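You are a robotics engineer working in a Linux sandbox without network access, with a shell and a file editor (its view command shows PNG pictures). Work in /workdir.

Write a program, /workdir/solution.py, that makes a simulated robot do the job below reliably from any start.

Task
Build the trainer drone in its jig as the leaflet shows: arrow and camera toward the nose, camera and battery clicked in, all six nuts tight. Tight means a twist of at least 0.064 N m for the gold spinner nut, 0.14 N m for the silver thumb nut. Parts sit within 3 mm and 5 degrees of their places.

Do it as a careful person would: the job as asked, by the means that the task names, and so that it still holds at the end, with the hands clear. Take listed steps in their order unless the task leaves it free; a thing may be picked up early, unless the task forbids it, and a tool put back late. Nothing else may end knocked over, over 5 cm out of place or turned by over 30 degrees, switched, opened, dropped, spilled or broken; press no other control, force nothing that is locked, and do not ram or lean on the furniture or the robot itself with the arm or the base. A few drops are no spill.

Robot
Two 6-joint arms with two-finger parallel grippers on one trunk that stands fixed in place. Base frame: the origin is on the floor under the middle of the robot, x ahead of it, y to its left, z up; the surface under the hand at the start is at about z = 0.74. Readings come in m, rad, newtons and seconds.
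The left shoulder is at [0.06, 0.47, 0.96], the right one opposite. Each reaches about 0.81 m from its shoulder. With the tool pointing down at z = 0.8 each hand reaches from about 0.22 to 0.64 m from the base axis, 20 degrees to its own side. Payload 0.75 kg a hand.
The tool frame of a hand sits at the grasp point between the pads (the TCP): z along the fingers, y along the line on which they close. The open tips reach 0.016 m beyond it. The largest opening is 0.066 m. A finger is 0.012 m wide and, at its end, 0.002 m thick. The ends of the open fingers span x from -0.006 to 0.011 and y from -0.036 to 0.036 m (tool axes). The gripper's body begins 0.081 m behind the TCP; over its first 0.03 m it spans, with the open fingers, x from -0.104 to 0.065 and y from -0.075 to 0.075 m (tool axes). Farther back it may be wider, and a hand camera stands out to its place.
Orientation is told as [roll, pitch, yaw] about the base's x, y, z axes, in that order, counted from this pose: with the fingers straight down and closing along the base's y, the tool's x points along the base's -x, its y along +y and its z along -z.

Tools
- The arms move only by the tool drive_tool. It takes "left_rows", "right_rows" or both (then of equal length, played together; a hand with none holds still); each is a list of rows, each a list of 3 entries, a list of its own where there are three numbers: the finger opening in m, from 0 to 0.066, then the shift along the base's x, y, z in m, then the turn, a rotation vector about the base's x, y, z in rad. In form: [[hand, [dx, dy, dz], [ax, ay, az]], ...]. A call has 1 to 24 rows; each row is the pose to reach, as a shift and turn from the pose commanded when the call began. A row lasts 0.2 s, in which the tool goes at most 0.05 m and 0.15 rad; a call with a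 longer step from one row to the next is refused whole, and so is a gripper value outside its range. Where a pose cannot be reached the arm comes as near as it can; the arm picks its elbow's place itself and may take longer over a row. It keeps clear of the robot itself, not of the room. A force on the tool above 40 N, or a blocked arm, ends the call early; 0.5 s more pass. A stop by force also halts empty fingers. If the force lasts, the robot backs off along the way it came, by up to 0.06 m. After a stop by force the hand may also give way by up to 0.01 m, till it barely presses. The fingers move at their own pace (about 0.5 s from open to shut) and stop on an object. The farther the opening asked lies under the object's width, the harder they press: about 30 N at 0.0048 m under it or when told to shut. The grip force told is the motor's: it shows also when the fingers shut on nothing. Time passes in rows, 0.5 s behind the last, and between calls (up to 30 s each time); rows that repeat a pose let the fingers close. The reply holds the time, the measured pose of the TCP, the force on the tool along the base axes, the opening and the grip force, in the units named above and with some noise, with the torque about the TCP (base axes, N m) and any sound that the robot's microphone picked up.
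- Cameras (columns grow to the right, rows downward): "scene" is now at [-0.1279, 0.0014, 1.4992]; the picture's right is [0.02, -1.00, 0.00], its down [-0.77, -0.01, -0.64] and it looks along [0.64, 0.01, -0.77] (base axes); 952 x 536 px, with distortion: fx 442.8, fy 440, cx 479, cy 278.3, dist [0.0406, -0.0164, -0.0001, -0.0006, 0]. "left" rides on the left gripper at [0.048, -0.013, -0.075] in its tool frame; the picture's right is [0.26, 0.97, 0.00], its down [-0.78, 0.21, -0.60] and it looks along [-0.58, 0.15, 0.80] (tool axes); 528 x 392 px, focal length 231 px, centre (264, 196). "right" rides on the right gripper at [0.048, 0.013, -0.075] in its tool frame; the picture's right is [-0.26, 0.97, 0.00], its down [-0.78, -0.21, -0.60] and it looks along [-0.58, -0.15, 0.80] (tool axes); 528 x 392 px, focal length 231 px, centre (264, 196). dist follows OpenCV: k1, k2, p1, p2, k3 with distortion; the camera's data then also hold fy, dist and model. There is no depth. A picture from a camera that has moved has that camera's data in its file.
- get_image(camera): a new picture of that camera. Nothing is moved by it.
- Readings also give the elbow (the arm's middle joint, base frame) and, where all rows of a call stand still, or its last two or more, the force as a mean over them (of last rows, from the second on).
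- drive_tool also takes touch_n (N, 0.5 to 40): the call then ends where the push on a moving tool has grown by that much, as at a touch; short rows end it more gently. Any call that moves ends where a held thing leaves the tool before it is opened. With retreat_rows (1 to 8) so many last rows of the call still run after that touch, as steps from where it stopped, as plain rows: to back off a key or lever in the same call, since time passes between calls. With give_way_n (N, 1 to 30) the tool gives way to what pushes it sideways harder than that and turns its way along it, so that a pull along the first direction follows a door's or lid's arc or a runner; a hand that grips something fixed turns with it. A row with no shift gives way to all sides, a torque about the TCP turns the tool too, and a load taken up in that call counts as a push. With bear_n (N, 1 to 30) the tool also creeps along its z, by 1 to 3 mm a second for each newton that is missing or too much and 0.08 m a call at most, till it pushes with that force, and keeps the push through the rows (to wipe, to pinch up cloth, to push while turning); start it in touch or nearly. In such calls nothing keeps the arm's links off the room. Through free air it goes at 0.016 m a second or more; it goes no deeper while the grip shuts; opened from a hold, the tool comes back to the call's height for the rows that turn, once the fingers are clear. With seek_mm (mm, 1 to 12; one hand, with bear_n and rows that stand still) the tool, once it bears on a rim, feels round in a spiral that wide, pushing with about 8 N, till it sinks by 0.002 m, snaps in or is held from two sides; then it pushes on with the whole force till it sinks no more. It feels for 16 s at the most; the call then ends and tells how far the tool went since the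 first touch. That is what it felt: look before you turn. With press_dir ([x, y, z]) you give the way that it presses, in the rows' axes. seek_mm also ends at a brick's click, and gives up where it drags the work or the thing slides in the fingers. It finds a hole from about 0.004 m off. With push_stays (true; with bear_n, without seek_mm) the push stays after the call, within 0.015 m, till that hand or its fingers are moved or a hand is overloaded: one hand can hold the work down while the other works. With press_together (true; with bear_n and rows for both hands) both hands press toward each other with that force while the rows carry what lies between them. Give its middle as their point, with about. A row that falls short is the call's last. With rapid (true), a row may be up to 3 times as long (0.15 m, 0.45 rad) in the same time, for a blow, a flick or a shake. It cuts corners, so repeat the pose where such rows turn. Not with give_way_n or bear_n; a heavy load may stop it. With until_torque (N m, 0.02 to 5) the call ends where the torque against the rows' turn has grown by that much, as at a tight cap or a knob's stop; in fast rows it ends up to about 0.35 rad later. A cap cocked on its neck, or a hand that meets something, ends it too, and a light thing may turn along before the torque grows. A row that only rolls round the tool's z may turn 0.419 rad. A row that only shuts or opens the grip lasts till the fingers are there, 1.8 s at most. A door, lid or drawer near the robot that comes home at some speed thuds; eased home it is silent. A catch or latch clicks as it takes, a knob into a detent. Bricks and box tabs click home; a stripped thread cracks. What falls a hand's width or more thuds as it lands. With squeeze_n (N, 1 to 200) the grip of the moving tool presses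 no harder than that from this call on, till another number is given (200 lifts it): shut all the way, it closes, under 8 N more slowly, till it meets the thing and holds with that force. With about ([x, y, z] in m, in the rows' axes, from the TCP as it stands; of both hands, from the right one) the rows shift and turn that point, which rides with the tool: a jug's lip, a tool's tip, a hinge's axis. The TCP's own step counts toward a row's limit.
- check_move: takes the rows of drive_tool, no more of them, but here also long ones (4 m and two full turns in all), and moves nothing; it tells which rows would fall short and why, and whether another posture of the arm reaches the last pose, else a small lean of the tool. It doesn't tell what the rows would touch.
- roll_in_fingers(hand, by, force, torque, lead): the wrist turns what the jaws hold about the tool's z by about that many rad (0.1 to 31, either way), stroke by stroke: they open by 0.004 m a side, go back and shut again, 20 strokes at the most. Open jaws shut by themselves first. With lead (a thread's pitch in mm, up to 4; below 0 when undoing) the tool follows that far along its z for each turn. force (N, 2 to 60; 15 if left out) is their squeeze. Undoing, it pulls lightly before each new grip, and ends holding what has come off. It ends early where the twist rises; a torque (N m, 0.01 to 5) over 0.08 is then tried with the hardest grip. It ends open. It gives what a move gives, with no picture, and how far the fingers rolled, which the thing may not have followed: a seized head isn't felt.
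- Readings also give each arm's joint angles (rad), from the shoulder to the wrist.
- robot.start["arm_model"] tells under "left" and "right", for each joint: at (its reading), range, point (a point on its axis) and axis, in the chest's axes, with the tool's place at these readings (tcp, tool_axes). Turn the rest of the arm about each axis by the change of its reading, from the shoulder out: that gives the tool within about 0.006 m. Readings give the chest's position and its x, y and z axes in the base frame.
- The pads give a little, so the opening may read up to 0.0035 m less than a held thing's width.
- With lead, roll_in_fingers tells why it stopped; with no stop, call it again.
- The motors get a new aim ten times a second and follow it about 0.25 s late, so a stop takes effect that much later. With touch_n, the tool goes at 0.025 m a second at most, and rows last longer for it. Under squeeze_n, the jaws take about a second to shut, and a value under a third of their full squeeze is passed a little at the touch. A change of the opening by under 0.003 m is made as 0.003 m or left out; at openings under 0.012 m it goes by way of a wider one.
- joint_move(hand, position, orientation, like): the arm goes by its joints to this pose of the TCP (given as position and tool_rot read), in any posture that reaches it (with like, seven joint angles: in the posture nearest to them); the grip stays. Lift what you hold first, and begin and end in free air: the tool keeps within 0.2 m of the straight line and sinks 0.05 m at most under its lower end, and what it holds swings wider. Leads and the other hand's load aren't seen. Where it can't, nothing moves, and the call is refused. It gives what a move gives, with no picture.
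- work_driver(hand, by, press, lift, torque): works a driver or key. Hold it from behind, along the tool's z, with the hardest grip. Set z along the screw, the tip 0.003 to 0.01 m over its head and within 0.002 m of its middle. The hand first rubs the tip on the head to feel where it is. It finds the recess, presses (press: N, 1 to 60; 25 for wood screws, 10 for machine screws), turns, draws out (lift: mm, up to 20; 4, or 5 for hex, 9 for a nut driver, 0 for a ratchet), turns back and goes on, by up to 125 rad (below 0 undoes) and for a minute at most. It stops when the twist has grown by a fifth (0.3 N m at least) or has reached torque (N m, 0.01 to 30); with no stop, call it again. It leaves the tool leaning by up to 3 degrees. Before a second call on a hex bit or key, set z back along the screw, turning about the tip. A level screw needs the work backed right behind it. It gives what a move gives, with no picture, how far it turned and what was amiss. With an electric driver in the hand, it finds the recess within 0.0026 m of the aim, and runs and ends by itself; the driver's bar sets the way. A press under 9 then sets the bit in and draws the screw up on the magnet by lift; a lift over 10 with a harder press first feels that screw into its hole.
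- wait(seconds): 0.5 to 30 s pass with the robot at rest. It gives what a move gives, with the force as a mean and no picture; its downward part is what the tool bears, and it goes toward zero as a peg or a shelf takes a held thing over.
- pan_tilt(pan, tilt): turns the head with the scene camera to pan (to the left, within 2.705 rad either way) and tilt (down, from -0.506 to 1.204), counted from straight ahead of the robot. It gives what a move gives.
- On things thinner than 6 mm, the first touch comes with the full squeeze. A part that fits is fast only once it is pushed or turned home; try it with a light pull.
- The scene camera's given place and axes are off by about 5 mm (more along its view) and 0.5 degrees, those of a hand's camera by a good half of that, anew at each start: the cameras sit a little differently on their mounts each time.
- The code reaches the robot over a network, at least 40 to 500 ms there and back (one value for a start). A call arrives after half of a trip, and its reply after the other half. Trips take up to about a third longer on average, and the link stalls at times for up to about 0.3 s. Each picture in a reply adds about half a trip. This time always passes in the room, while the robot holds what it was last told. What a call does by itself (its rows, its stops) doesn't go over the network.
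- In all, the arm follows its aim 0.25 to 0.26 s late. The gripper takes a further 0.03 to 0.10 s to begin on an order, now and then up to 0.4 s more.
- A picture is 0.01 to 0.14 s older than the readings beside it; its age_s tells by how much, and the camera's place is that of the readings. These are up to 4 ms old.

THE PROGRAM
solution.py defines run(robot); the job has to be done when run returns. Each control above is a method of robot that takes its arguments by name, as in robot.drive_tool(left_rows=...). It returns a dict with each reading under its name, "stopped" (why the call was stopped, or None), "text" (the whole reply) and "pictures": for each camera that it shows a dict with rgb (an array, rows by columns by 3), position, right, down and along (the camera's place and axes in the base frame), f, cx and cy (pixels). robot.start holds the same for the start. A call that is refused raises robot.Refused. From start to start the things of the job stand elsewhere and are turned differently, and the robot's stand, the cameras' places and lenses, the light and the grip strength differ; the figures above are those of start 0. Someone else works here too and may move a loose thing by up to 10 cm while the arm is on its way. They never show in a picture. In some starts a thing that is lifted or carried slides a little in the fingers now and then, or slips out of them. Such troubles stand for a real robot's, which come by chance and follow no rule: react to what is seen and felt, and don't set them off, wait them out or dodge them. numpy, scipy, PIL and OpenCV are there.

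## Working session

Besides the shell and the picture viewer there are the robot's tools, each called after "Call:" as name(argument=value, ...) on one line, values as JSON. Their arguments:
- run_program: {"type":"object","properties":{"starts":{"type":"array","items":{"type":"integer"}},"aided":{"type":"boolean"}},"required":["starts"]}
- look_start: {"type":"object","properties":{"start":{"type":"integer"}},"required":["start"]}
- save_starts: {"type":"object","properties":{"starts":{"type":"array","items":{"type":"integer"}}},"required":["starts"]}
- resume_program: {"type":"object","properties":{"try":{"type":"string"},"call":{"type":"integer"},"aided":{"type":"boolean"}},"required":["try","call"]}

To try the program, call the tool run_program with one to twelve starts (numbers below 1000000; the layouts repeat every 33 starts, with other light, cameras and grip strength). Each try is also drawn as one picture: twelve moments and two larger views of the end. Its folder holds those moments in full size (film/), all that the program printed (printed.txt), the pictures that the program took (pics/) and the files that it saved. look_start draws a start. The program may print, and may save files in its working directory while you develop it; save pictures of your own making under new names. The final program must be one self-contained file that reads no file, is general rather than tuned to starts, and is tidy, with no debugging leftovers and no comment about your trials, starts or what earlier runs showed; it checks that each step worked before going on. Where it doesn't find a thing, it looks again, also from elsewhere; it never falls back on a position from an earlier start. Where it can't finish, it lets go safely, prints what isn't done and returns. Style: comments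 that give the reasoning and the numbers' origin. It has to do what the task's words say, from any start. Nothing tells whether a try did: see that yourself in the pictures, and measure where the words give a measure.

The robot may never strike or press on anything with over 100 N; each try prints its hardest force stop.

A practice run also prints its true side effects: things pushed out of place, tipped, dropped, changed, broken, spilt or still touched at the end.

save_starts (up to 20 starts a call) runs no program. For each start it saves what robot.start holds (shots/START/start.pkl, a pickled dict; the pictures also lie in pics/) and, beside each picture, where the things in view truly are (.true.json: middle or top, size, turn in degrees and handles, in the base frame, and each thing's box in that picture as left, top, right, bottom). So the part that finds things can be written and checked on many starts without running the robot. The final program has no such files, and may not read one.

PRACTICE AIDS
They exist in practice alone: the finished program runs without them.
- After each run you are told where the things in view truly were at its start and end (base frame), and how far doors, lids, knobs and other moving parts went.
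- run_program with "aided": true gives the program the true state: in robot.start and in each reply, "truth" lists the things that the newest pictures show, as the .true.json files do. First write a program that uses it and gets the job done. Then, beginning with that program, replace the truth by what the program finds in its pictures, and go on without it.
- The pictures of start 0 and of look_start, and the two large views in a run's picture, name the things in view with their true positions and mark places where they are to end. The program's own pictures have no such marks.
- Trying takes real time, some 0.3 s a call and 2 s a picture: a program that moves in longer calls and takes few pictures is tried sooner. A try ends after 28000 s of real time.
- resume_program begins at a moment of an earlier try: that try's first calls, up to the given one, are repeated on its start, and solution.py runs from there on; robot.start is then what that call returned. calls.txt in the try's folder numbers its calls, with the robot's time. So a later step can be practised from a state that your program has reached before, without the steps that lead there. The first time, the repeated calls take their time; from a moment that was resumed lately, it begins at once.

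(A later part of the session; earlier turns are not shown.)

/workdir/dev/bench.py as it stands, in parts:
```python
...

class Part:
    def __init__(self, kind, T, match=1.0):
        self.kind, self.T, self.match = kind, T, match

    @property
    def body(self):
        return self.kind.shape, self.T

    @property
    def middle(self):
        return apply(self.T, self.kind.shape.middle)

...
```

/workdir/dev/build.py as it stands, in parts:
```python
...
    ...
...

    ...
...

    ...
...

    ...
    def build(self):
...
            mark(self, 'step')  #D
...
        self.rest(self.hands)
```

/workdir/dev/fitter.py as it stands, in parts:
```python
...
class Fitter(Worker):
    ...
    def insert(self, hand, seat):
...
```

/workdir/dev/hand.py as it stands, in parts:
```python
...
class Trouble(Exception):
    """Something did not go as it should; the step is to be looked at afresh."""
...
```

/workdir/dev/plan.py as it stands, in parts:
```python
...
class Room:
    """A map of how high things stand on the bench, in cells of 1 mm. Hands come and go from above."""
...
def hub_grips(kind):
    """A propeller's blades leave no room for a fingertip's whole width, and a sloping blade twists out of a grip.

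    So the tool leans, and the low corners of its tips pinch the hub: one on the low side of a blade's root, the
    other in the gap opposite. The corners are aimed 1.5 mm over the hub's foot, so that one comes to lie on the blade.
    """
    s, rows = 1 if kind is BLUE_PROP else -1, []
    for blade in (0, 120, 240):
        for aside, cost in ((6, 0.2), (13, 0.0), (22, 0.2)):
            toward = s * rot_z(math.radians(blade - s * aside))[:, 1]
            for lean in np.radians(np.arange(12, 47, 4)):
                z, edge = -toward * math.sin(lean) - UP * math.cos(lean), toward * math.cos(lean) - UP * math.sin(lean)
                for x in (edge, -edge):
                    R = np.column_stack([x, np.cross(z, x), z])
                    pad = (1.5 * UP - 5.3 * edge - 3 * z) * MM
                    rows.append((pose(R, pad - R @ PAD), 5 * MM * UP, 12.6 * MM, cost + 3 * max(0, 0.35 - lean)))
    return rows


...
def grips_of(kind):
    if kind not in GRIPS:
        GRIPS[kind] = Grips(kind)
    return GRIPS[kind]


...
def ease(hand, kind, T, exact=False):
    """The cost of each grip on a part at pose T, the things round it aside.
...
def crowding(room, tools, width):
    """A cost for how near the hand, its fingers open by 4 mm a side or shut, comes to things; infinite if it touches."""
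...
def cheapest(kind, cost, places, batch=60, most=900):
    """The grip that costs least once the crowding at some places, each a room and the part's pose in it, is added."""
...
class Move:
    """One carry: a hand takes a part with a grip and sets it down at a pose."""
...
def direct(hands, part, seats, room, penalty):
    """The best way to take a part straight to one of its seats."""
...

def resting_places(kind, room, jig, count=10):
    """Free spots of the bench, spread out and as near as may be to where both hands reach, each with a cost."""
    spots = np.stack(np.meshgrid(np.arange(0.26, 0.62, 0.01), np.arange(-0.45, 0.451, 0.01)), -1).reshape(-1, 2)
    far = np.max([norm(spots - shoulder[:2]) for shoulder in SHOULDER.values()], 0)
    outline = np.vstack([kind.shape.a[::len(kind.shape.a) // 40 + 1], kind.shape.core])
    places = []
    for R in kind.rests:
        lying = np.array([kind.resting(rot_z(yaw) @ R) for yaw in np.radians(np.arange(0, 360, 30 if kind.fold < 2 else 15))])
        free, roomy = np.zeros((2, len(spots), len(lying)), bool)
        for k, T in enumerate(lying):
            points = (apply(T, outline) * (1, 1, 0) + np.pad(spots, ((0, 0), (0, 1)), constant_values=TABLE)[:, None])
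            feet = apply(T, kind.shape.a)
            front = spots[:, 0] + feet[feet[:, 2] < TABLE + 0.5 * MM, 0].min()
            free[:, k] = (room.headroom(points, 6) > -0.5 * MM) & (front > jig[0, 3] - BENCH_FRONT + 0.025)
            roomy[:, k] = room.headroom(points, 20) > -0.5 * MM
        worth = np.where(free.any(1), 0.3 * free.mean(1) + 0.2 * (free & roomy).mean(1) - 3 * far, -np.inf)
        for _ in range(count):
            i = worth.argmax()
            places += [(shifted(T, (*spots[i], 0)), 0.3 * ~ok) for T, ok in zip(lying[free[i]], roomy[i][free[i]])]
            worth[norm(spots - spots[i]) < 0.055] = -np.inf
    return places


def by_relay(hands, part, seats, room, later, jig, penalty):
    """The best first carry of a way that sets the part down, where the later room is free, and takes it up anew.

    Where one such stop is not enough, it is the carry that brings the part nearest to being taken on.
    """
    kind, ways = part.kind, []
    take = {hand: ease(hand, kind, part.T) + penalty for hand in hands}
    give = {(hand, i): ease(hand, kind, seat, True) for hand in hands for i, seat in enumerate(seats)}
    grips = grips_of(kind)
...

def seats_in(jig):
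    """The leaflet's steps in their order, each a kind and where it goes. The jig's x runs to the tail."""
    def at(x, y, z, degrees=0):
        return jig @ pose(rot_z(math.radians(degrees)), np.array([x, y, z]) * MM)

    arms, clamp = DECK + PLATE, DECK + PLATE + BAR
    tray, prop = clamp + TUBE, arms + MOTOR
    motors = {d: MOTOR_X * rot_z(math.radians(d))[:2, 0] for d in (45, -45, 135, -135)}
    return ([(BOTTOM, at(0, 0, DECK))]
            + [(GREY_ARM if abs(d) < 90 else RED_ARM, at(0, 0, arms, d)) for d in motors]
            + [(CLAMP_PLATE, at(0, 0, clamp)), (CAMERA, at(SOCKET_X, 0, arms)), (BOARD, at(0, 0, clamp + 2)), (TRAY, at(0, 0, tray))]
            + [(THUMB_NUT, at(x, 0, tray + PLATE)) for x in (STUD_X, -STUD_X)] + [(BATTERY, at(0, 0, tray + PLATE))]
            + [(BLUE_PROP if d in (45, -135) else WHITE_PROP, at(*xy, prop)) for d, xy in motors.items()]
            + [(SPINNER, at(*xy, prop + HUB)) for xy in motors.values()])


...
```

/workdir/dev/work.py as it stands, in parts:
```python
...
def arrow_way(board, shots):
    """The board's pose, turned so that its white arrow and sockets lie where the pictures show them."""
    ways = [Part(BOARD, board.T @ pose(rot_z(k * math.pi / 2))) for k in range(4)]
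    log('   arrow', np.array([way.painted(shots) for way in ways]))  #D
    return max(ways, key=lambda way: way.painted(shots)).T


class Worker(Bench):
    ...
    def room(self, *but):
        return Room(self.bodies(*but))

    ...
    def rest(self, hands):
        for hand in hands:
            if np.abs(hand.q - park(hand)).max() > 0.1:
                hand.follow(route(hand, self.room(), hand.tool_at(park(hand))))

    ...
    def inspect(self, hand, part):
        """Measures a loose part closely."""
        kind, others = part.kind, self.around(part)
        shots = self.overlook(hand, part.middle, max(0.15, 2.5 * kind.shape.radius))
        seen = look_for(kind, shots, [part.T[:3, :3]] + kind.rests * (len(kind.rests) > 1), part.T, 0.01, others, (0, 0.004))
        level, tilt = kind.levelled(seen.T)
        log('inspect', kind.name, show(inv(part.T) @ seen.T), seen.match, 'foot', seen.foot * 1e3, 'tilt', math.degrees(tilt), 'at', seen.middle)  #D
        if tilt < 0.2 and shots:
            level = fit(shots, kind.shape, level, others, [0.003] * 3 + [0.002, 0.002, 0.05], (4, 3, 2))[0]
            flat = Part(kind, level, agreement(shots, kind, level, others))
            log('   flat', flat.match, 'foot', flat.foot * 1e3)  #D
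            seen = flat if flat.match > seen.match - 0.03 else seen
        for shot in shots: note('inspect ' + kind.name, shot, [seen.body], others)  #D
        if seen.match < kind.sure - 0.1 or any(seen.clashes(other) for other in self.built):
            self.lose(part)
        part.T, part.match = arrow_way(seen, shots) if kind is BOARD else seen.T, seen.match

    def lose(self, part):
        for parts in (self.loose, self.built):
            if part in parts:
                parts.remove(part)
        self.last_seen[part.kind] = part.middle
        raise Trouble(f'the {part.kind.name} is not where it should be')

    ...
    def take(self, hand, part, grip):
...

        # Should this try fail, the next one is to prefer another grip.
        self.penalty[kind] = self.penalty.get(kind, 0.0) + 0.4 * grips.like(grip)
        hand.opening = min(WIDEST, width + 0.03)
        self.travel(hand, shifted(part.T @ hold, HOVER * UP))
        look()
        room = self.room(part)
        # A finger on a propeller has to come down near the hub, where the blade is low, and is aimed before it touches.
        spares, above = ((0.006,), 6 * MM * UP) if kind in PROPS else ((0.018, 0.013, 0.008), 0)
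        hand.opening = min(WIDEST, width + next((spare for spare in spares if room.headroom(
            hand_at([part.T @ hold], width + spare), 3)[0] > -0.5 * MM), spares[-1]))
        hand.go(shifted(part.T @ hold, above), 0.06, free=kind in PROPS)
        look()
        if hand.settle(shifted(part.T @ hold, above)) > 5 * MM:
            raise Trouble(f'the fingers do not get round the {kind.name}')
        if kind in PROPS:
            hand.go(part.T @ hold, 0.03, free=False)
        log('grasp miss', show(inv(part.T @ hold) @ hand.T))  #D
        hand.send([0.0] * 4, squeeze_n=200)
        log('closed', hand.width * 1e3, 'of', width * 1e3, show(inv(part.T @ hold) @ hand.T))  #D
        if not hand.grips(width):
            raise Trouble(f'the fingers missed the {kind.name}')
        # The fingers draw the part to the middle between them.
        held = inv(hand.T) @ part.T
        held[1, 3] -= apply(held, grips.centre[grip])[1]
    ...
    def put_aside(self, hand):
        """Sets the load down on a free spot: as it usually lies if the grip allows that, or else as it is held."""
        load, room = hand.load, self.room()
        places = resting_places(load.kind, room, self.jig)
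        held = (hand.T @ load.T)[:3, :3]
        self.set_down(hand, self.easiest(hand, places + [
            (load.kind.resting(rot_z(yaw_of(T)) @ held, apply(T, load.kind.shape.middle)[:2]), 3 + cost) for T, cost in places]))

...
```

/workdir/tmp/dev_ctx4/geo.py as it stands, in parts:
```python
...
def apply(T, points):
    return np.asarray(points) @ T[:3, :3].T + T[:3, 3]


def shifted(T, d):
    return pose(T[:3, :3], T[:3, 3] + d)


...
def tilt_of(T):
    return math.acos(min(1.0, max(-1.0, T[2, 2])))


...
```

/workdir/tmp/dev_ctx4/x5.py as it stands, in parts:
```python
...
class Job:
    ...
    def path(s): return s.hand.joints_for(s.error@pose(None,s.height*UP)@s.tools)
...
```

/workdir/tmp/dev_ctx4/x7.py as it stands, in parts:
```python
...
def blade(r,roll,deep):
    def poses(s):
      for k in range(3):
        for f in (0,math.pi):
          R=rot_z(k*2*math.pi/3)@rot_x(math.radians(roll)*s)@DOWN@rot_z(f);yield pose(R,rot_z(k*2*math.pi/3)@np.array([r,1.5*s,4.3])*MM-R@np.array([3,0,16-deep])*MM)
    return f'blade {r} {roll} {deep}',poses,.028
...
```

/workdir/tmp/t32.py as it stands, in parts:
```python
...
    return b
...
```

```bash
        """Takes the load home and lets it go. The camera and the battery are pressed ever harder until they click."""
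        load = hand.load
        kind = load.kind
        seat = self.easiest(hand, [(T, gap(T, seat)[1]) for T in alike(kind, seat)])
        seen = self.engage(hand, seat)
        mark(self, 'engaged')  #D
        if kind in (CAMERA, BATTERY):
            if not any(hand.press(newtons) for newtons in (8, 14, 18, 22, 26)):
                raise Trouble(f'the {kind.name} does not click in')
        elif kind.entry > 0.006:
            hand.go(shifted(seen, -0.003 * UP) @ inv(load.T), 0.04, free=False)
            log('down', show(inv(seen) @ hand.T @ load.T))  #D
        self.let_go(hand)
        self.built.append(Part(kind, seat))
        self.lift(hand)

    def measure(self, hand, part):
        """Looks at a built part from two sides. Returns its best fit in its seat, its best fit at all, and the pictures."""
        kind, seat, drone = part.kind, part.T, self.drone(part)
        shots, others = self.overlook(hand, part.middle, max(0.15, 2.2 * kind.shape.radius)), [(drone, self.jig)]
        for shot in shots:
            T = fit([shot], drone, self.jig, [part.body], [2 * MM] * 3 + [0.005] * 3, (5, 3, 2), 400, pivot=apply(inv(self.jig), part.middle))[0]
            shot.T = self.jig @ inv(T) @ shot.T
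        if kind in PROPS:
            spun = (fit(shots, kind.shape, seat @ pose(rot_z(yaw)), others, [MM] * 3 + [0.01, 0.01, 0.2], (8, 4), 100)
                    for yaw in np.radians(np.arange(0, 120, 8)))
            seat = pose(rot_z(yaw_of(max(spun, key=lambda found: found[1])[0])), seat[:3, 3])
        seated = fit(shots, kind.shape, seat, others, [0.7 * MM, 0.7 * MM, 0.1 * MM, 0.001, 0.001, 0.03], (4, 3, 2), pivot=kind.mates.mean(0))
        free = max((fit(shots, kind.shape, shifted(seat, lift * UP), others, [3 * MM] * 3 + [0.06] * 3, (8, 5, 3, 2))
                    for lift in np.linspace(0, kind.entry, 3)), key=lambda found: found[1])
        log('PLACED', kind.name, show(inv(seat) @ seated[0]), seated[1], 'free', show(inv(seat) @ free[0]), free[1])  #D
        for shot in shots: note('check ' + kind.name, shot, [(kind.shape, seated[0]), (kind.shape, free[0])], others)  #D
        return Part(kind, *seated[:2]), Part(kind, *free[:2]), shots

    def check(self, hand, part):
        """Makes sure that a part sits in its place; if not, it counts as loose again."""
        kind = part.kind
        seated, free, shots = self.measure(hand, part)
        if max(seated.match, free.match) < 0.3:
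            self.lose(part)
        off = norm(apply(free.T, kind.mates) - apply(seated.T, kind.mates)).max()
        askew = free.match > seated.match + 0.03 and off > 2.5 * MM
        if askew or kind is BOARD and gap(arrow_way(seated, shots), seated.T)[1] > 1:
            self.built.remove(part)
            self.loose.append(free)
            raise Trouble(f'the {kind.name} does not sit right')
        part.T = seated.T
E
cat > dev/screw.py <<'E'
from fitter import *
#--
PITCH = 0.8 * MM
# For each kind of nut: how high above its seat the fingertips stay (mm), its width, the twist that counts as tight,
# and the squeeze for tightening. The pads slip at about half the squeeze times the width, which is then 1.5 times
# that twist, so they cannot strip the thread.
NUTS = {THUMB_NUT: (7.0, 19.6 * MM, 0.14, 22), SPINNER: (3.0, 13.8 * MM, 0.064, 14)}
# Headings are tried in steps of 4 degrees. A stroke of 32 such steps just fits in one call.
HEADING_STEP, LONGEST = math.radians(4), 32


def best_stroke(hands, room, kind, seat):
    """The hand, its first pose and the angle for a long clockwise sweep round a nut, at one lean and with ease."""
    low, width = NUTS[kind][:2]
    best = -np.inf, None, None, 0
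    for hand in hands:
        headings = bearing(hand, seat[:3, 3]) - HEADING_STEP * np.arange(-67, 68)
        turns = np.array([pose(rot_z(heading), seat[:3, 3]) for heading in headings])
        for lean in np.radians(np.arange(-44, 61, 4)):
            R, drop = tool_turn(0, lean), 3 * math.cos(lean) + 5 * abs(math.sin(lean))
            tools = turns @ pose(R, (low + drop) * MM * UP - R @ PAD)
            q, cost = hand.joints_for(tools), strain(hand, tools)
            ok = cost < 0.8
            for opening in (width, width + 7 * MM):
                ok[ok] = room.headroom(hand_at(tools[ok], opening), 1) > -MM
            steps, run = abs(np.diff(q, axis=0)), 0
            for i in range(1, len(tools)):
                run = min(run + 1, LONGEST) if ok[i] and ok[i - 1] and steps[i - 1].max() < 0.25 else 0
                # The less the shoulder has to move, the truer the stroke.
                worth = math.log(run) - 0.3 * cost[i - run:i + 1].max() - 15 * steps[i - run:i, 1].mean() if run else -np.inf
                if worth > best[0]:
                    best = worth, hand, tools[i - run], run * HEADING_STEP
    return best[1:]


class Runner:
    """Turns a nut clockwise, stroke by stroke. The tool cannot stand upright so far out, so it sweeps round a cone."""

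    def __init__(self, fitter, nut, seat):
        self.fitter, self.nut, self.seat, self.error = fitter, nut, seat, np.eye(4)
        self.hand, first, self.sweep = best_stroke(fitter.hands, fitter.room(nut), nut.kind, seat)
        if self.hand is None:
            raise Trouble(f'no hand can turn the {nut.kind.name}')
        log('stroke', self.hand.side, math.degrees(self.sweep), 'lean', math.degrees(math.acos(-first[2, 2])))  #D
        _, self.width, self.tight, self.squeeze = NUTS[nut.kind]
        # Rows of 8 degrees, and three shorter ones at each end.
        count = np.arange(round(self.sweep / (2 * HEADING_STEP)) + 3)
        shares = np.cumsum(np.r_[0, np.minimum(4, 1 + np.minimum(count, count[::-1]))])
        self.shares = shares / shares[-1]
        self.tools = np.array([turned(first, rot_z(-self.sweep * share), seat[:3, 3]) for share in self.shares])

    @property
    def height(self):
        return self.nut.T[2, 3] - self.seat[2, 3]

    def miss(self, k):
        return apply(self.hand.T, PAD) - apply(self.error @ self.tools[k], PAD)

    def approach(self):
        hand = self.hand
        hand.opening = self.width + 0.011
        self.fitter.travel(hand, shifted(self.tools[0], 0.025 * UP))
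        self.look()
        hand.opening = self.width + 0.008
        hand.go(self.error @ self.tools[0], 0.04, free=False)
        self.look()

    def look(self):
        """Measures where the drone is for this hand, and how high the nut stands."""
        fitter, nut, shot = self.fitter, self.nut, self.hand.look()
        self.error = fitter.locate(shot, fitter.host(nut.kind, self.seat), nut.middle, self.error)
        others = [(part.kind.shape, self.error @ part.T) for part in fitter.fixtures[:1] + fitter.built if part is not nut]
        sd = [0.3 * MM, 0.3 * MM, 2 * MM, 0.003, 0.003, 0.001]
        T, match, _ = max((fit([shot], nut.kind.shape, shifted(self.error @ nut.T, lift * UP), others, sd, (5, 3, 2))
                           for lift in (0, 2 * MM, -2 * MM)), key=lambda found: found[1])
        note('nut', shot, [(nut.kind.shape, T)], others)  #D
        before = self.height  #D
        nut.T = shifted(self.seat, (inv(self.error @ self.seat) @ T)[2, 3] * UP)
        log('nut', before * 1e3, '->', self.height * 1e3, show(inv(self.error @ self.seat) @ T), match, truth('nut', self.seat))  #D
        if match < 0.3:
            fitter.lose(nut)

    def stroke(self, squeeze, **options):
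        hand, tools = self.hand, self.error @ self.tools
        if norm(self.miss(0)) > 2.5 * MM:
            log('  again', self.miss(0) * 1e3)  #D
            hand.go(shifted(tools[0], 0.008 * UP), 0.05)
            hand.go(tools[0], 0.04, free=False)
        if norm(self.miss(0)) > 4.5 * MM:
            raise Trouble('the fingers do not get round the nut')
        start = self.miss(0)  #D
        # The hand bears down a little while it grips, so as not to lift the drone, and comes back in an arch.
        ahead = hand.leads(hand.joints_for(pose(None, -1.5 * MM * UP) @ tools))
        hand.send([0.0, ahead[0], *ahead, ahead[-1]], squeeze_n=squeeze, **options)
        end, width, reply = self.miss(-1), hand.width, hand.reply  #D
        if abs(hand.width - self.width) > 3 * MM:
            raise Trouble('the fingers lost the nut')
        arch = np.array([shifted(T, 4 * MM * UP * math.sin(math.pi * share) ** 0.5) for T, share in zip(tools, self.shares)])
        path = hand.joints_for(arch[::-1])
        back = hand.leads(path)
        hand.send([back[0], self.width + 0.008, *back[1:], back[-1], back[-1]])
        hand.learn_aim(path[-1])
        log('  stroke', squeeze, (start * 1e3).round(1), (end * 1e3).round(1), width * 1e3, reply[hand.side + '_grip_force'], 'tz', float(np.array(reply[hand.side + '_ft_torque']) @ tools[-1][:3, 2]))  #D

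    def run_down(self, lowest):
        """Turns the nut down to a height or till it stalls, looking after every two turns at the most."""
        stalls = 0
        while self.height > lowest + 0.2 * MM:
            before = self.height
            strokes = math.ceil(np.clip((before - max(lowest, MM)) / PITCH, 0.3 if lowest > 0 else 1, 2) * 2 * math.pi / self.sweep)
            for _ in range(strokes):
                self.stroke(self.squeeze if lowest < 0 else 10)
            due = PITCH * strokes * self.sweep / (2 * math.pi)
            self.nut.T = shifted(self.nut.T, -min(due, max(before, 0)) * UP)
            self.look()
            if before - self.height < 0.4 * due:
                stalls += 1
                if self.height < 2 * MM:
                    return
                if stalls > 2:
                    raise Trouble(f'the {self.nut.kind.name} does not run down')

    def prove(self):
        """Turns on until the robot feels the twist that counts as tight."""
        for k in range(6):
            try:
                self.stroke(self.squeeze + k, until_torque=self.tight)
            except Stopped:
                log('  proof', self.hand.reply['text'])  #D
                if 'torque' not in self.hand.reply['stopped']:
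                    raise
                return self.fitter.let_go(self.hand)
        raise Trouble(f'the {self.nut.kind.name} does not get tight')
E
cat > dev/build.py <<'E'
from screw import *
#--


class Builder(Fitter):
    """Goes through the leaflet's steps."""

    def plan(self, part, seat):
        return next_move(self.hands, part, alike(part.kind, seat), self.room(part), self.jig, self.penalty.get(part.kind, 0.0))

    def finished(self):
        """The room that the steps to come will take up."""
        return [(DISC if kind in PROPS else kind.shape, seat) for kind, seat in seats_in(self.jig)[len(self.built):]]

    def plan_aside(self, part, keep_off=()):
        """The best carry of a part to a spot that stays free, and from where it can go on to its seat."""
        seat = next(seat for kind, seat in seats_in(self.jig)[len(self.built):] if kind is part.kind)
        later = Room(self.bodies(part) + self.finished() + list(keep_off))
        return by_relay(self.hands, part, alike(part.kind, shifted(seat, THREAD.get(part.kind, 0) * UP)), self.room(part), later,
                        self.jig, self.penalty.get(part.kind, 0.0))

    def effort(self, part, room):
        """The cost of the best grip by which a part can be picked up at all."""
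        return min(cheapest(part.kind, ease(hand, part.kind, part.T), [(room, part.T)])[0] for hand in self.hands)

    def shut_in_by(self, kind, seat):
        """A loose part that would be hard to pick up once a seat is filled, or that lies in the way of filling it."""
        body = (DISC if kind in PROPS else kind.shape), seat
        spare = [part for part in self.loose if part.kind is not kind and norm(part.middle - apply(seat, kind.shape.middle)) < 0.2]
        for part in spare:
            now, then = (self.effort(part, Room(self.bodies(part) + more)) for more in ([], [body]))
            if np.isfinite(now) and then > max(now + 0.8, 3.0):
                return part
        return None

    def in_way_of(self, part):
        """The loose part without which another could be picked up most easily."""
        near = [other for other in self.loose if other is not part and norm(other.middle - part.middle) < 0.1 + other.kind.shape.radius]
        return min(near, key=lambda other: min(self.effort(part, self.room(part, other)), 50) + norm(other.middle - part.middle), default=None)

    def next_carry(self, kind, seat):
        """The part to be carried next for a step, and a function that plans that carry."""
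        part = self.shut_in_by(kind, seat)
        if part:
            return part, lambda: self.plan_aside(part)
        parts = sorted((part for part in self.loose if part.kind is kind), key=lambda part: norm(part.middle - seat[:3, 3]))
        # A part that is on its way already, or that was put wrongly, is taken first.
        wanted = self.last_carried if self.last_carried in parts else parts[0]
        if np.isfinite(self.effort(wanted, self.room(wanted))) or not self.in_way_of(wanted):
            return wanted, lambda: self.plan(wanted, seat)
        part = self.in_way_of(wanted)
        return part, lambda: self.plan_aside(part, [(DISC, pose(None, wanted.middle + 0.04 * UP))])

    def carry(self, kind, seat):
        """Makes one carry toward filling a seat."""
        if self.missing(kind) and (kind in self.last_seen or not any(part.kind is kind for part in self.loose)):
            self.search(kind)
        part, plan = self.next_carry(kind, seat)
        hand = plan().hand or self.nearest(part.middle)
        self.inspect(hand, part)
        move = plan()
        if not np.isfinite(move.cost):
            self.rest([hand])
            self.lose(part)
        log('move', part.kind.name, move.hand.side, move.cost, move.final, show(move.goal), 'hold', grips_of(part.kind).centre[move.grip] * 1e3, 'lean', math.degrees(math.acos(-(part.T @ grips_of(part.kind).T[move.grip])[2, 2])))  #D
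        if move.hand is not hand:
            self.inspect(move.hand, part)
        before = self.penalty.get(part.kind, 0.0)
        self.take(move.hand, part, move.grip)
        self.move = move  #D
        mark(self, 'held')  #D
        if move.final:
            self.insert(move.hand, move.goal)
            if kind not in NUTS:
                self.check(move.hand, self.built[-1])
        else:
            self.set_down(move.hand, move.goal)
            self.last_carried = self.loose[-1]
        self.penalty[part.kind] = 0.0 if move.final else before

    def screw(self, nut, seat, tighten):
        """Runs a nut down, either to just short of its seat or until it is tight."""
        runner = Runner(self, nut, seat)
        runner.approach()
        runner.run_down(-1.0 if tighten else 1.3 * MM)
        if tighten:
            runner.prove()
        self.lift(runner.hand)

    def step(self, index):
        kind, seat = seats_in(self.jig)[index]
        seat = self.seat_on_host(kind, seat)
        for _ in range(8):
            if len(self.built) > index:
                break
            self.carry(kind, shifted(seat, THREAD.get(kind, 0) * UP))
        if len(self.built) <= index:
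            raise Trouble(f'the {kind.name} does not get to its place')
        if kind is SPINNER:
            self.screw(self.built[index], seat, True)
        elif kind is THUMB_NUT and self.built[index - 1].kind is not THUMB_NUT:
            # One thumb nut alone would tip the plates like a see-saw, so the first waits just short of its seat.
            self.screw(self.built[index], seat, False)
        elif kind is THUMB_NUT:
            for k in (index, index - 1, index):
                self.screw(self.built[k], self.seat_on_host(*seats_in(self.jig)[k]), True)

    def persist(self, action, *arguments):
        """Tries something until it works, clearing up after each mishap."""
        for attempt in range(12):
            try:
                self.recover()
                return action(*arguments)
            except Trouble as trouble:
                log('TROUBLE', trouble)  #D
                mark(self, 'trouble')  #D
                why = trouble
        raise Trouble(why)

    def build(self):
        while self.done < len(seats_in(self.jig)):
            mark(self, 'step')  #D
            self.persist(self.step, self.done)
            self.done += 1
        self.rest(self.hands)
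E
python - <<'E'
def sub(f,a,b,n=1):
    s=open(f).read();assert s.count(a)>=1,(f,a);open(f,'w').write(s.replace(a,b,n))
sub('/workdir/dev/build.py','''    """Goes through the leaflet's steps."""
''','''    """Goes through the leaflet's steps."""

    done, last_carried = 0, None
''')
sub('/workdir/dev/work.py','''        before = self.penalty.get(kind, 0.0)
        self.penalty[kind] = before + 0.4''','''        self.penalty[kind] = self.penalty.get(kind, 0.0) + 0.4''')
sub('/workdir/dev/hand.py','self.white = self.load = None','self.white = self.load = self.expected = self.held_width = None')
E
cat > tmp/t32.py <<'E'
"""offline run of the step logic over surveyed worlds"""
import sys;sys.path.insert(0,'dev')
from build import *
import pickle,time
KINDS={k.name:k for k in list(KIT)+[JIG,RACK,PEG_BOARD,LEAFLET]}
class Rb: start=pickle.load(open('shots/0/start.pkl','rb'))
def desc(m,p):
    G=grips_of(p.kind);o=f'{m.hand.side[0]}{m.cost:.1f}('
    for T in(p.T,m.goal): R=(T@G.T[m.grip])[:3,:3];o+=f'{math.degrees(math.acos(-R[2,2]))*np.sign(-R[2,0]):.0f} '
    return o[:-1]+')'
def load(run):
    W=[Part(KINDS[n],T) for n,T in pickle.load(open(run+'/world.pkl','rb'))];b=Builder(Rb);b.jig=W[0].T;b.fixtures=[p for p in W if p.kind not in KIT];b.loose=[p for p in W if p.kind in KIT]
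    for p in b.loose: p.T=shifted(p.T,UP*max(0,-p.foot))
    return b
def sim(b,stop=None):
    out=[]
    for kind,seat in seats_in(b.jig)[len(b.built):]:
        if kind is stop: break
        if not any(p.kind is kind for p in b.loose): out.append('MISSING');b.built.append(Part(kind,seat));continue
        o=kind.name[:5]+':';odd=False
        for k in range(6):
            p,plan=b.next_carry(kind,shifted(seat,UP*THREAD.get(kind,0)));m=plan()
            if p.kind is not kind: o+=f'[{p.kind.name[:5]}]';odd=True
            if not np.isfinite(m.cost): o+='FAIL';break
            o+=desc(m,p);p.T=m.goal;b.last_carried=p
            if m.final: break
        else: o+='LOOP'
        if p.kind is not kind: p=next(p for p in b.loose if p.kind is kind)
        p.T=seat;b.loose.remove(p);b.built.append(p);out.append(o if k>1 or odd or 'FAIL' in o or m.cost>3 else o[:2]+str(k))
    return out
if __name__=='__main__':
  for run in sys.argv[1:]:
    t=time.time();b=load(run);out=sim(b);print(run,b.jig[:2,3].round(2),round(time.time()-t),' '.join(out),flush=True)
E
(python tmp/t32.py runs/009_start1 runs/010_start[023] > tmp/o1.txt 2>&1 &) ; python tmp/t32.py runs/010_start[45678] > tmp/o2.txt 2>&1; sleep 5; cat tmp/o1.txt tmp/o2.txt
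```

```text
runs/009_start1 [0.45 0.11] 44 bo0 gr1 gr0 re0 re0 cl0 camer:l12.1(-1 0)l12.1(-6 -6)l12.1(-6 -6)l12.1(-6 -6)l12.1(-6 -6)l12.1(-6 -6)LOOP autop:FAIL ba1 th0 th0 ba1 bl0 wh0 white:[spinn]l4.5(6 6)[spinn]l2.9(30 30)l2.3(-21 -20) bl0 sp0 sp0 sp1 sp0
runs/010_start0 [ 0.5  -0.05] 16 bo0 grey :r3.2(34 36) gr0 re0 re0 cl0 ca1 au0 ba0 th0 th0 ba0 blue :[white]l1.5(-20 -20)l1.9(-20 -20)l1.2(-36 -36) wh0 wh0 blue :FAIL sp1 sp1 sp0 sp0
runs/010_start2 [ 0.5 -0.1] 21 bo0 gr1 gr0 re0 re0 cl0 ca1 au1 ba0 th0 th0 ba0 blue :l3.3(-40 -40) wh1 white:[spinn]l2.6(-8 -12)l1.7(-16 -16) bl1 sp0 sp1 sp0 sp0
runs/010_start3 [0.51 0.01] 22 bo0 gr1 gr0 re0 re0 cl0 camer:r12.3(-18 -18)l12.0(-6 -6)l1.8(-36 54)l0.2(-12 -12) au0 ba1 th0 thumb:[white]l2.2(-19 -20)l0.3(-18 -18) ba0 bl0 wh0 wh0 blue :[spinn]r1.3(-20 -24)l1.5(-29 -28) sp0 sp1 sp0 sp0
runs/010_start4 [ 0.51 -0.05] 34 bo0 gr1 gr0 re0 re0 cl0 camer:l12.9(-13 -12)l2.4(-30 60)l0.7(-36 -36) au1 ba0 th0 th0 ba0 blue :l3.1(-18 -28) wh1 wh0 bl0 sp1 sp1 sp1 sp0
runs/010_start5 [0.46 0.  ] 19 bo0 gr1 gr0 re0 re0 cl0 camer:l11.8(2 0)l11.8(-12 -12)l1.9(-36 54)l0.1(-12 -12) au0 ba0 thumb:FAIL th0 ba0 bl0 wh1 wh0 bl0 sp1 spinn:l4.3(23 23)r3.4(42 -48) sp0 sp0
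runs/010_start6 [ 0.55 -0.  ] 25 bo1 gr1 gr0 re0 re0 cl0 ca1 au1 ba1 th0 th0 ba0 bl0 wh1 white:[spinn]l2.0(-6 -6)l1.3(-21 -20) bl0 sp1 sp0 sp0 sp1
runs/010_start7 [ 0.5  -0.15] 28 bo0 grey :[autop]r7.7(47 48)r1.9(-30 -30) gr0 re0 re0 cl0 camer:r12.7(25 24)r12.1(-6 -6)r12.1(-6 -6)r12.1(-6 -6)r12.1(-6 -6)r12.1(-6 -6)LOOP au0 ba0 th0 th0 ba0 bl1 wh0 white:[spinn]l2.0(-6 -6)l1.4(-22 -24) bl1 sp0 sp1 sp0 sp0
runs/010_start8 [0.52 0.  ] 19 bo1 gr1 grey :[autop]r7.2(48 48)r1.8(-29 -30) re0 re0 cl0 ca1 au0 ba0 th0 th0 ba0 bl0 wh1 white:[spinn]l2.0(-7 -6)l1.3(-19 -20) bl0 sp0 sp0 sp0 sp0
```

```bash
cd /workdir; cat > tmp/t33.py <<'E'
import sys;sys.path.insert(0,'dev');sys.path.insert(0,'tmp')
from t32 import *
np.set_printoptions(precision=3,suppress=True,linewidth=200)
b=load('runs/009_start1');sim(b,CAMERA);kind,seat=seats_in(b.jig)[6];p=next(p for p in b.loose if p.kind is kind);room=b.room(p);G=grips_of(kind)
for h in b.hands:
    c=ease(h,kind,seat,True);k=np.flatnonzero(np.isfinite(c));c[k]+=crowding(room,seat@G.T[k],G.width[k]);k=np.argsort(c)[:6];print(h.side,[(round(c[i],1),G.width[i],G.T[i][:3,2].round(2)) for i in k])
m=b.plan(p,seat);p.T=m.goal;print(p.T,p.foot)
for h in b.hands:
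    c=ease(h,kind,p.T);k=np.flatnonzero(np.isfinite(c));c[k]+=crowding(room,p.T@G.T[k],G.width[k]);k=np.flatnonzero(np.isfinite(c)&(G.width>.026)&(G.width<.0266));print(h.side,[(round(c[i],1),round(math.degrees(math.asin(-G.T[i][2,2])))) for i in k])
P=resting_places(kind,room,b.jig);print(len(P),sorted({(tuple(apply(T,kind.shape.middle)[:2].round(2)),round(T[2,2])) for T,_ in P}))
b=load('runs/010_start0')
for p in b.loose:
    if p.kind in PROPS: print(p.kind.name,p.middle,p.foot,math.degrees(tilt_of(p.T)),b.effort(p,b.room(p)),b.effort(p,Room([])))
print([(p.kind.name,p.T[:3,3]) for p in b.fixtures])
b=load('runs/010_start5')
for p in b.loose:
    if p.kind in (THUMB_NUT,CLAMP_PLATE,TRAY): print(p.kind.name,p.middle,p.foot,math.degrees(tilt_of(p.T)),b.effort(p,b.room(p)))
E
python tmp/t33.py | sed 's/np.float64//g'; grep -o '"name": "[a-z ]*\(thumb\|clamp\)[a-z ]*"[^}]*' shots/5/pics/*scene.true.json | cut -c1-200; ls shots | head -50 | tr '\n' ' '
```

```text
left [((0.1), (0.0212), array([ 0.21,  0.  , -0.98])), ((0.1), (0.0212), array([ 0.31,  0.  , -0.95])), ((0.1), (0.0212), array([ 0.1 ,  0.  , -0.99])), ((0.1), (0.0212), array([ 0.41,  0.  , -0.91])), ((0.2), (0.0212), array([ 0.,  0., -1.])), ((0.2), (0.0212), array([ 0.,  0., -1.]))]
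right [((inf), (0.0212), array([-0.,  0.,  1.])), ((inf), (0.0212), array([-0.1 ,  0.  ,  0.99])), ((inf), (0.0212), array([-0.21,  0.  ,  0.98])), ((inf), (0.0212), array([-0.31,  0.  ,  0.95])), ((inf), (0.0212), array([-0.41,  0.  ,  0.91])), ((inf), (0.0212), array([-0.5 ,  0.  ,  0.87]))]
[[-0.866  0.     0.5    0.289]
 [-0.5   -0.    -0.866  0.139]
 [ 0.    -1.     0.     0.751]
 [ 0.     0.     0.     1.   ]] 0.0
left [((1.1), -18), ((0.4), -12), ((0.2), -6), ((0.2), 0), ((0.2), 6), ((0.2), 12), ((1.8), 18)]
right [((3.0), 30)]
352 [(((0.26), (-0.15)), 0), (((0.26), (-0.15)), 1), (((0.26), (-0.09)), 0), (((0.26), (-0.09)), 1), (((0.26), (-0.03)), 0), (((0.26), (-0.03)), 1), (((0.26), (0.09)), 0), (((0.26), (0.09)), 1), (((0.3), (0.13)), 0), (((0.3), (0.13)), 1), (((0.32), (-0.1)), 0), (((0.32), (-0.1)), 1), (((0.32), (0.0)), 0), (((0.32), (0.0)), 1), (((0.35), (-0.05)), 0), (((0.35), (-0.05)), 1), (((0.38), (-0.1)), 0), (((0.38), (-0.1)), 1), (((0.41), (-0.05)), 0), (((0.41), (-0.05)), 1)]
blue propeller [0.568 0.33  0.762] 0.018243706215853694 0.6007122223553538 0.6491273652394853 0.09912736523948532
blue propeller [0.555 0.205 0.748] 0.004020330511197212 1.3615916663699879 inf 0.09935554715531839
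white propeller [0.437 0.33  0.763] 0.019541105387624103 1.8502308724495689 0.6412986683082231 0.09129866830822306
white propeller [0.436 0.194 0.762] 0.01791076849675388 1.3917762888681473 0.6489989344915751 0.09899893449157507
[('jig', array([ 0.502, -0.049,  0.74 ])), ('leaflet', array([0.723, 0.004, 0.744])), ('rack', array([ 0.556, -0.358,  0.74 ])), ('peg board', array([0.501, 0.263, 0.74 ]))]
clamp plate [ 0.498 -0.315  0.764] 0.0075243185968167925 0.6074875683796609 0.0451775728860086
battery plate [ 0.51  -0.393  0.754] 0.008106894686803368 0.6989098377874785 0.09637584763503722
thumb nut [0.302 0.433 0.747] 0.0 0.11443401982141316 0.08297885569012649
thumb nut [ 0.563 -0.299  0.75 ] 0.0 77.95677958302383 inf
"name": "clamp plate", "centre": [0.496, -0.315, 0.765], "size": [0.048, 0.122, 0.031], "yaw": -88.0, "tilt": 0, "foot_top_z": [0.75, 0.781], "box": [624, 243, 660, 295]
"name": "silver thumb nut", "centre": [0.301, 0.433, 0.746], "size": [0.02, 0.02, 0.013], "yaw": 77.0, "tilt": 0, "foot_top_z": [0.74, 0.753], "box": [258, 336, 271, 348]
"name": "silver thumb nut", "centre": [0.28, 0.244, 0.746], "size": [0.02, 0.02, 0.013], "yaw": -71.0, "tilt": 0, "foot_top_z": [0.74, 0.753], "box": [355, 349, 367, 361]
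0 1 10 11 12 13 14 15 16 17 18 19 2 20 21 22 23 24 25 26 27 28 29 3 30 31 32 4 5 6 7 8 9 
```

```bash
cd /workdir; python - <<'E'
def sub(f,a,b,n=1):
    s=open(f).read();assert s.count(a)>=1,(f,a);open(f,'w').write(s.replace(a,b,n))
f='dev/plan.py'
s=open(f).read();i=s.index('def by_relay');j=s.index('def seats_in')
s=s[:i]+'''# A stop on the way costs time and adds a chance of dropping the part.
STOP = 1.5


def by_relay(hands, part, seats, room, later, jig, penalty):
    """The best first carry of a way that sets the part down, where the later room is free, and takes it up anew."""
    kind, grips = part.kind, grips_of(part.kind)

    def costs(hand, T, exact):
        cost = ease(hand, kind, T, exact)
        k = np.flatnonzero(np.isfinite(cost))
        cost[k] += crowding(room, T @ grips.T[k], grips.width[k])
        return cost

    # Tables of costs by place, hand and grip.
    take = np.array([costs(hand, part.T, False) + penalty for hand in hands])
    give = np.array([np.min([costs(hand, seat, True) for seat in seats], 0) for hand in hands])
    fallen = all((part.T[2, :3] * R[2]).sum() < 0.7 for R in kind.rests) and kind.fold
    places = resting_places(kind, later, jig, kind.rests + kind.falls * bool(fallen))
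    best = Move(np.inf, None, None, None, False)
    if not places:
        return best
    here = np.array([[ease(hand, kind, T) for hand in hands] for T, _ in places], np.float32)
    tight, finish = np.array([cost for _, cost in places]), give
    # What it costs to finish from each grip, with up to two more stops: to turn a part over, or to change hands.
    for _ in range(2):
        onward = (here + finish).min((1, 2)) + tight + STOP
        finish = np.minimum(give, (here + onward[:, None, None]).min(0))
    bounds = (here + take).min((1, 2)) + (here + finish).min((1, 2)) + tight
    for k in np.argsort(bounds):
        if bounds[k] >= best.cost - 0.1:
            break
        T = places[k][0]
        onward = min(cheapest(kind, cost, [(later, T)], most=120)[0] for cost in here[k] + finish) + tight[k]
        for hand, cost in zip(hands, here[k] + take):
            cost, grip = cheapest(kind, cost, [(later, T)], most=120)
            if cost + onward < best.cost:
                best = Move(cost + onward, hand, grip, T, False)
    return best


def next_move(hands, part, seats, room, jig, penalty):
    straight = direct(hands, part, seats, room, penalty)
    if straight.cost < 3.0:
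        return straight
    stop = by_relay(hands, part, seats, room, room, jig, penalty)
    return straight if straight.cost < stop.cost + STOP else stop


'''+s[j:]
open(f,'w').write(s)
sub(f,'def resting_places(kind, room, jig, count=10):','def resting_places(kind, room, jig, turns, count=10):')
sub(f,'    for R in kind.rests:\n        lying','    for R in turns:\n        lying')
sub(f,''' The corners are aimed 1.5 mm over the hub's foot, so that one comes to lie on the blade.''',''' They stand 3.5 mm over the hub's foot, where the first lies on the blade.''')
sub(f,'pad = (1.5 * UP','pad = (3.5 * UP')
f='dev/work.py'
sub(f,'resting_places(load.kind, room, self.jig)','resting_places(load.kind, room, self.jig, load.kind.rests)')
sub(f,'((0.006,), 6 * MM * UP)','((0.006,), 4 * MM * UP)')
sub(f,'hand.go(part.T @ hold, 0.03, free=False)','hand.go(shifted(part.T @ hold, -2.5 * MM * UP), 0.03, free=False)')
sub(f,"part.T, part.match = arrow_way(seen, shots) if kind is BOARD else seen.T, seen.match","part.T, part.match, part.inspected = arrow_way(seen, shots) if kind is BOARD else seen.T, seen.match, True")
sub('dev/bench.py','''class Part:
    def __init__''','''class Part:
    inspected = False

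    def __init__''')
f='dev/build.py'
sub(f,"if np.isfinite(self.effort(wanted, self.room(wanted))) or not self.in_way_of(wanted):","if not wanted.inspected or np.isfinite(self.effort(wanted, self.room(wanted))) or not self.in_way_of(wanted):")
sub(f,'''        self.inspect(hand, part)
        move = plan()
        if not np.isfinite(move.cost):
            self.rest([hand])
            self.lose(part)
''','''        self.inspect(hand, part)
        move = plan()
        if not np.isfinite(move.cost):
            raise Trouble(f'no hand gets at the {part.kind.name}')
''')
sub('tmp/t32.py',"p.T=shifted(p.T,UP*max(0,-p.foot))","p.T=shifted(p.T,UP*max(0,-p.foot));p.inspected=True")
E
(python tmp/t32.py runs/009_start1 runs/010_start[023] > tmp/o1.txt 2>&1 &) ; python tmp/t32.py runs/010_start[45678] > tmp/o2.txt 2>&1; sleep 5; cat tmp/o1.txt tmp/o2.txt
```

```text
runs/009_start1 [0.45 0.11] 52 bo0 gr1 gr0 re0 re0 cl0 camer:l3.4(-1 0)l1.8(-36 54)l0.1(-12 -12) autop:r5.4(-6 -6)r3.8(48 -42)l2.5(36 -54) ba1 th0 th0 ba1 bl0 wh0 white:[spinn]l3.7(-0 0)[spinn]l2.9(30 30)l1.3(-21 -20) bl0 sp1 sp0 sp1 sp0
runs/010_start0 [ 0.5  -0.05] 17 bo0 grey :r3.2(34 36) gr0 re0 re0 cl0 ca1 au0 ba0 th0 th0 ba0 blue :[white]l1.5(-20 -20)l2.0(-20 -20)l1.2(-36 -36) wh0 wh0 blue :FAIL sp1 sp1 sp0 sp0
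runs/010_start2 [ 0.5 -0.1] 21 bo0 gr1 gr0 re0 re0 cl0 ca1 au1 ba0 th0 th0 ba0 bl0 wh1 white:[spinn]l2.6(-8 -12)l1.7(-16 -16) bl1 sp0 sp1 sp0 sp0
runs/010_start3 [0.51 0.01] 22 bo0 gr1 gr0 re0 re0 cl0 camer:r3.3(-6 -6)l1.8(48 -42)l0.2(-12 -12) au0 ba1 th0 thumb:[white]l2.2(-19 -20)l0.3(-18 -18) ba0 bl0 wh0 wh0 blue :[spinn]r1.3(-20 -24)l1.5(-29 -28) sp1 sp0 sp0 sp0
runs/010_start4 [ 0.51 -0.05] 37 bo0 gr1 gr0 re0 re0 cl0 camer:l3.3(-13 -12)l1.9(48 -42)r0.3(0 0) au1 ba0 th0 th0 ba0 bl1 wh1 wh0 bl0 sp1 sp1 sp1 sp0
runs/010_start5 [0.46 0.  ] 23 bo0 gr1 gr0 re0 re0 cl0 camer:l3.3(-5 -6)l1.7(48 -42)l0.1(-12 -12) au0 ba0 thumb:FAIL th0 ba0 bl0 wh1 wh0 bl0 sp1 spinn:l3.5(-6 -6)r2.2(-15 -15)r1.9(48 -42) sp0 sp0
runs/010_start6 [ 0.55 -0.  ] 26 bo1 gr1 gr0 re0 re0 cl0 ca1 au1 ba1 th0 th0 ba0 bl0 wh1 white:[spinn]l2.0(-6 -6)l1.3(-21 -20) bl0 sp1 sp0 sp0 sp1
runs/010_start7 [ 0.5  -0.15] 22 bo0 grey :[autop]r7.7(47 48)r1.9(-30 -30) gr0 re0 re0 cl0 camer:r4.1(25 24)r2.0(-42 48)r0.2(-12 -12) au0 ba0 th0 th0 ba0 bl1 wh0 white:[spinn]l2.0(-6 -6)l0.8(-22 -24) bl1 sp0 sp1 sp0 sp0
runs/010_start8 [0.52 0.  ] 20 bo1 gr1 grey :[autop]r7.2(48 48)r1.8(-29 -30) re0 re0 cl0 ca1 au0 ba0 th0 th0 ba0 bl0 wh1 white:[spinn]l2.0(-7 -6)l0.8(-19 -20) bl0 sp0 sp0 sp0 sp0
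```

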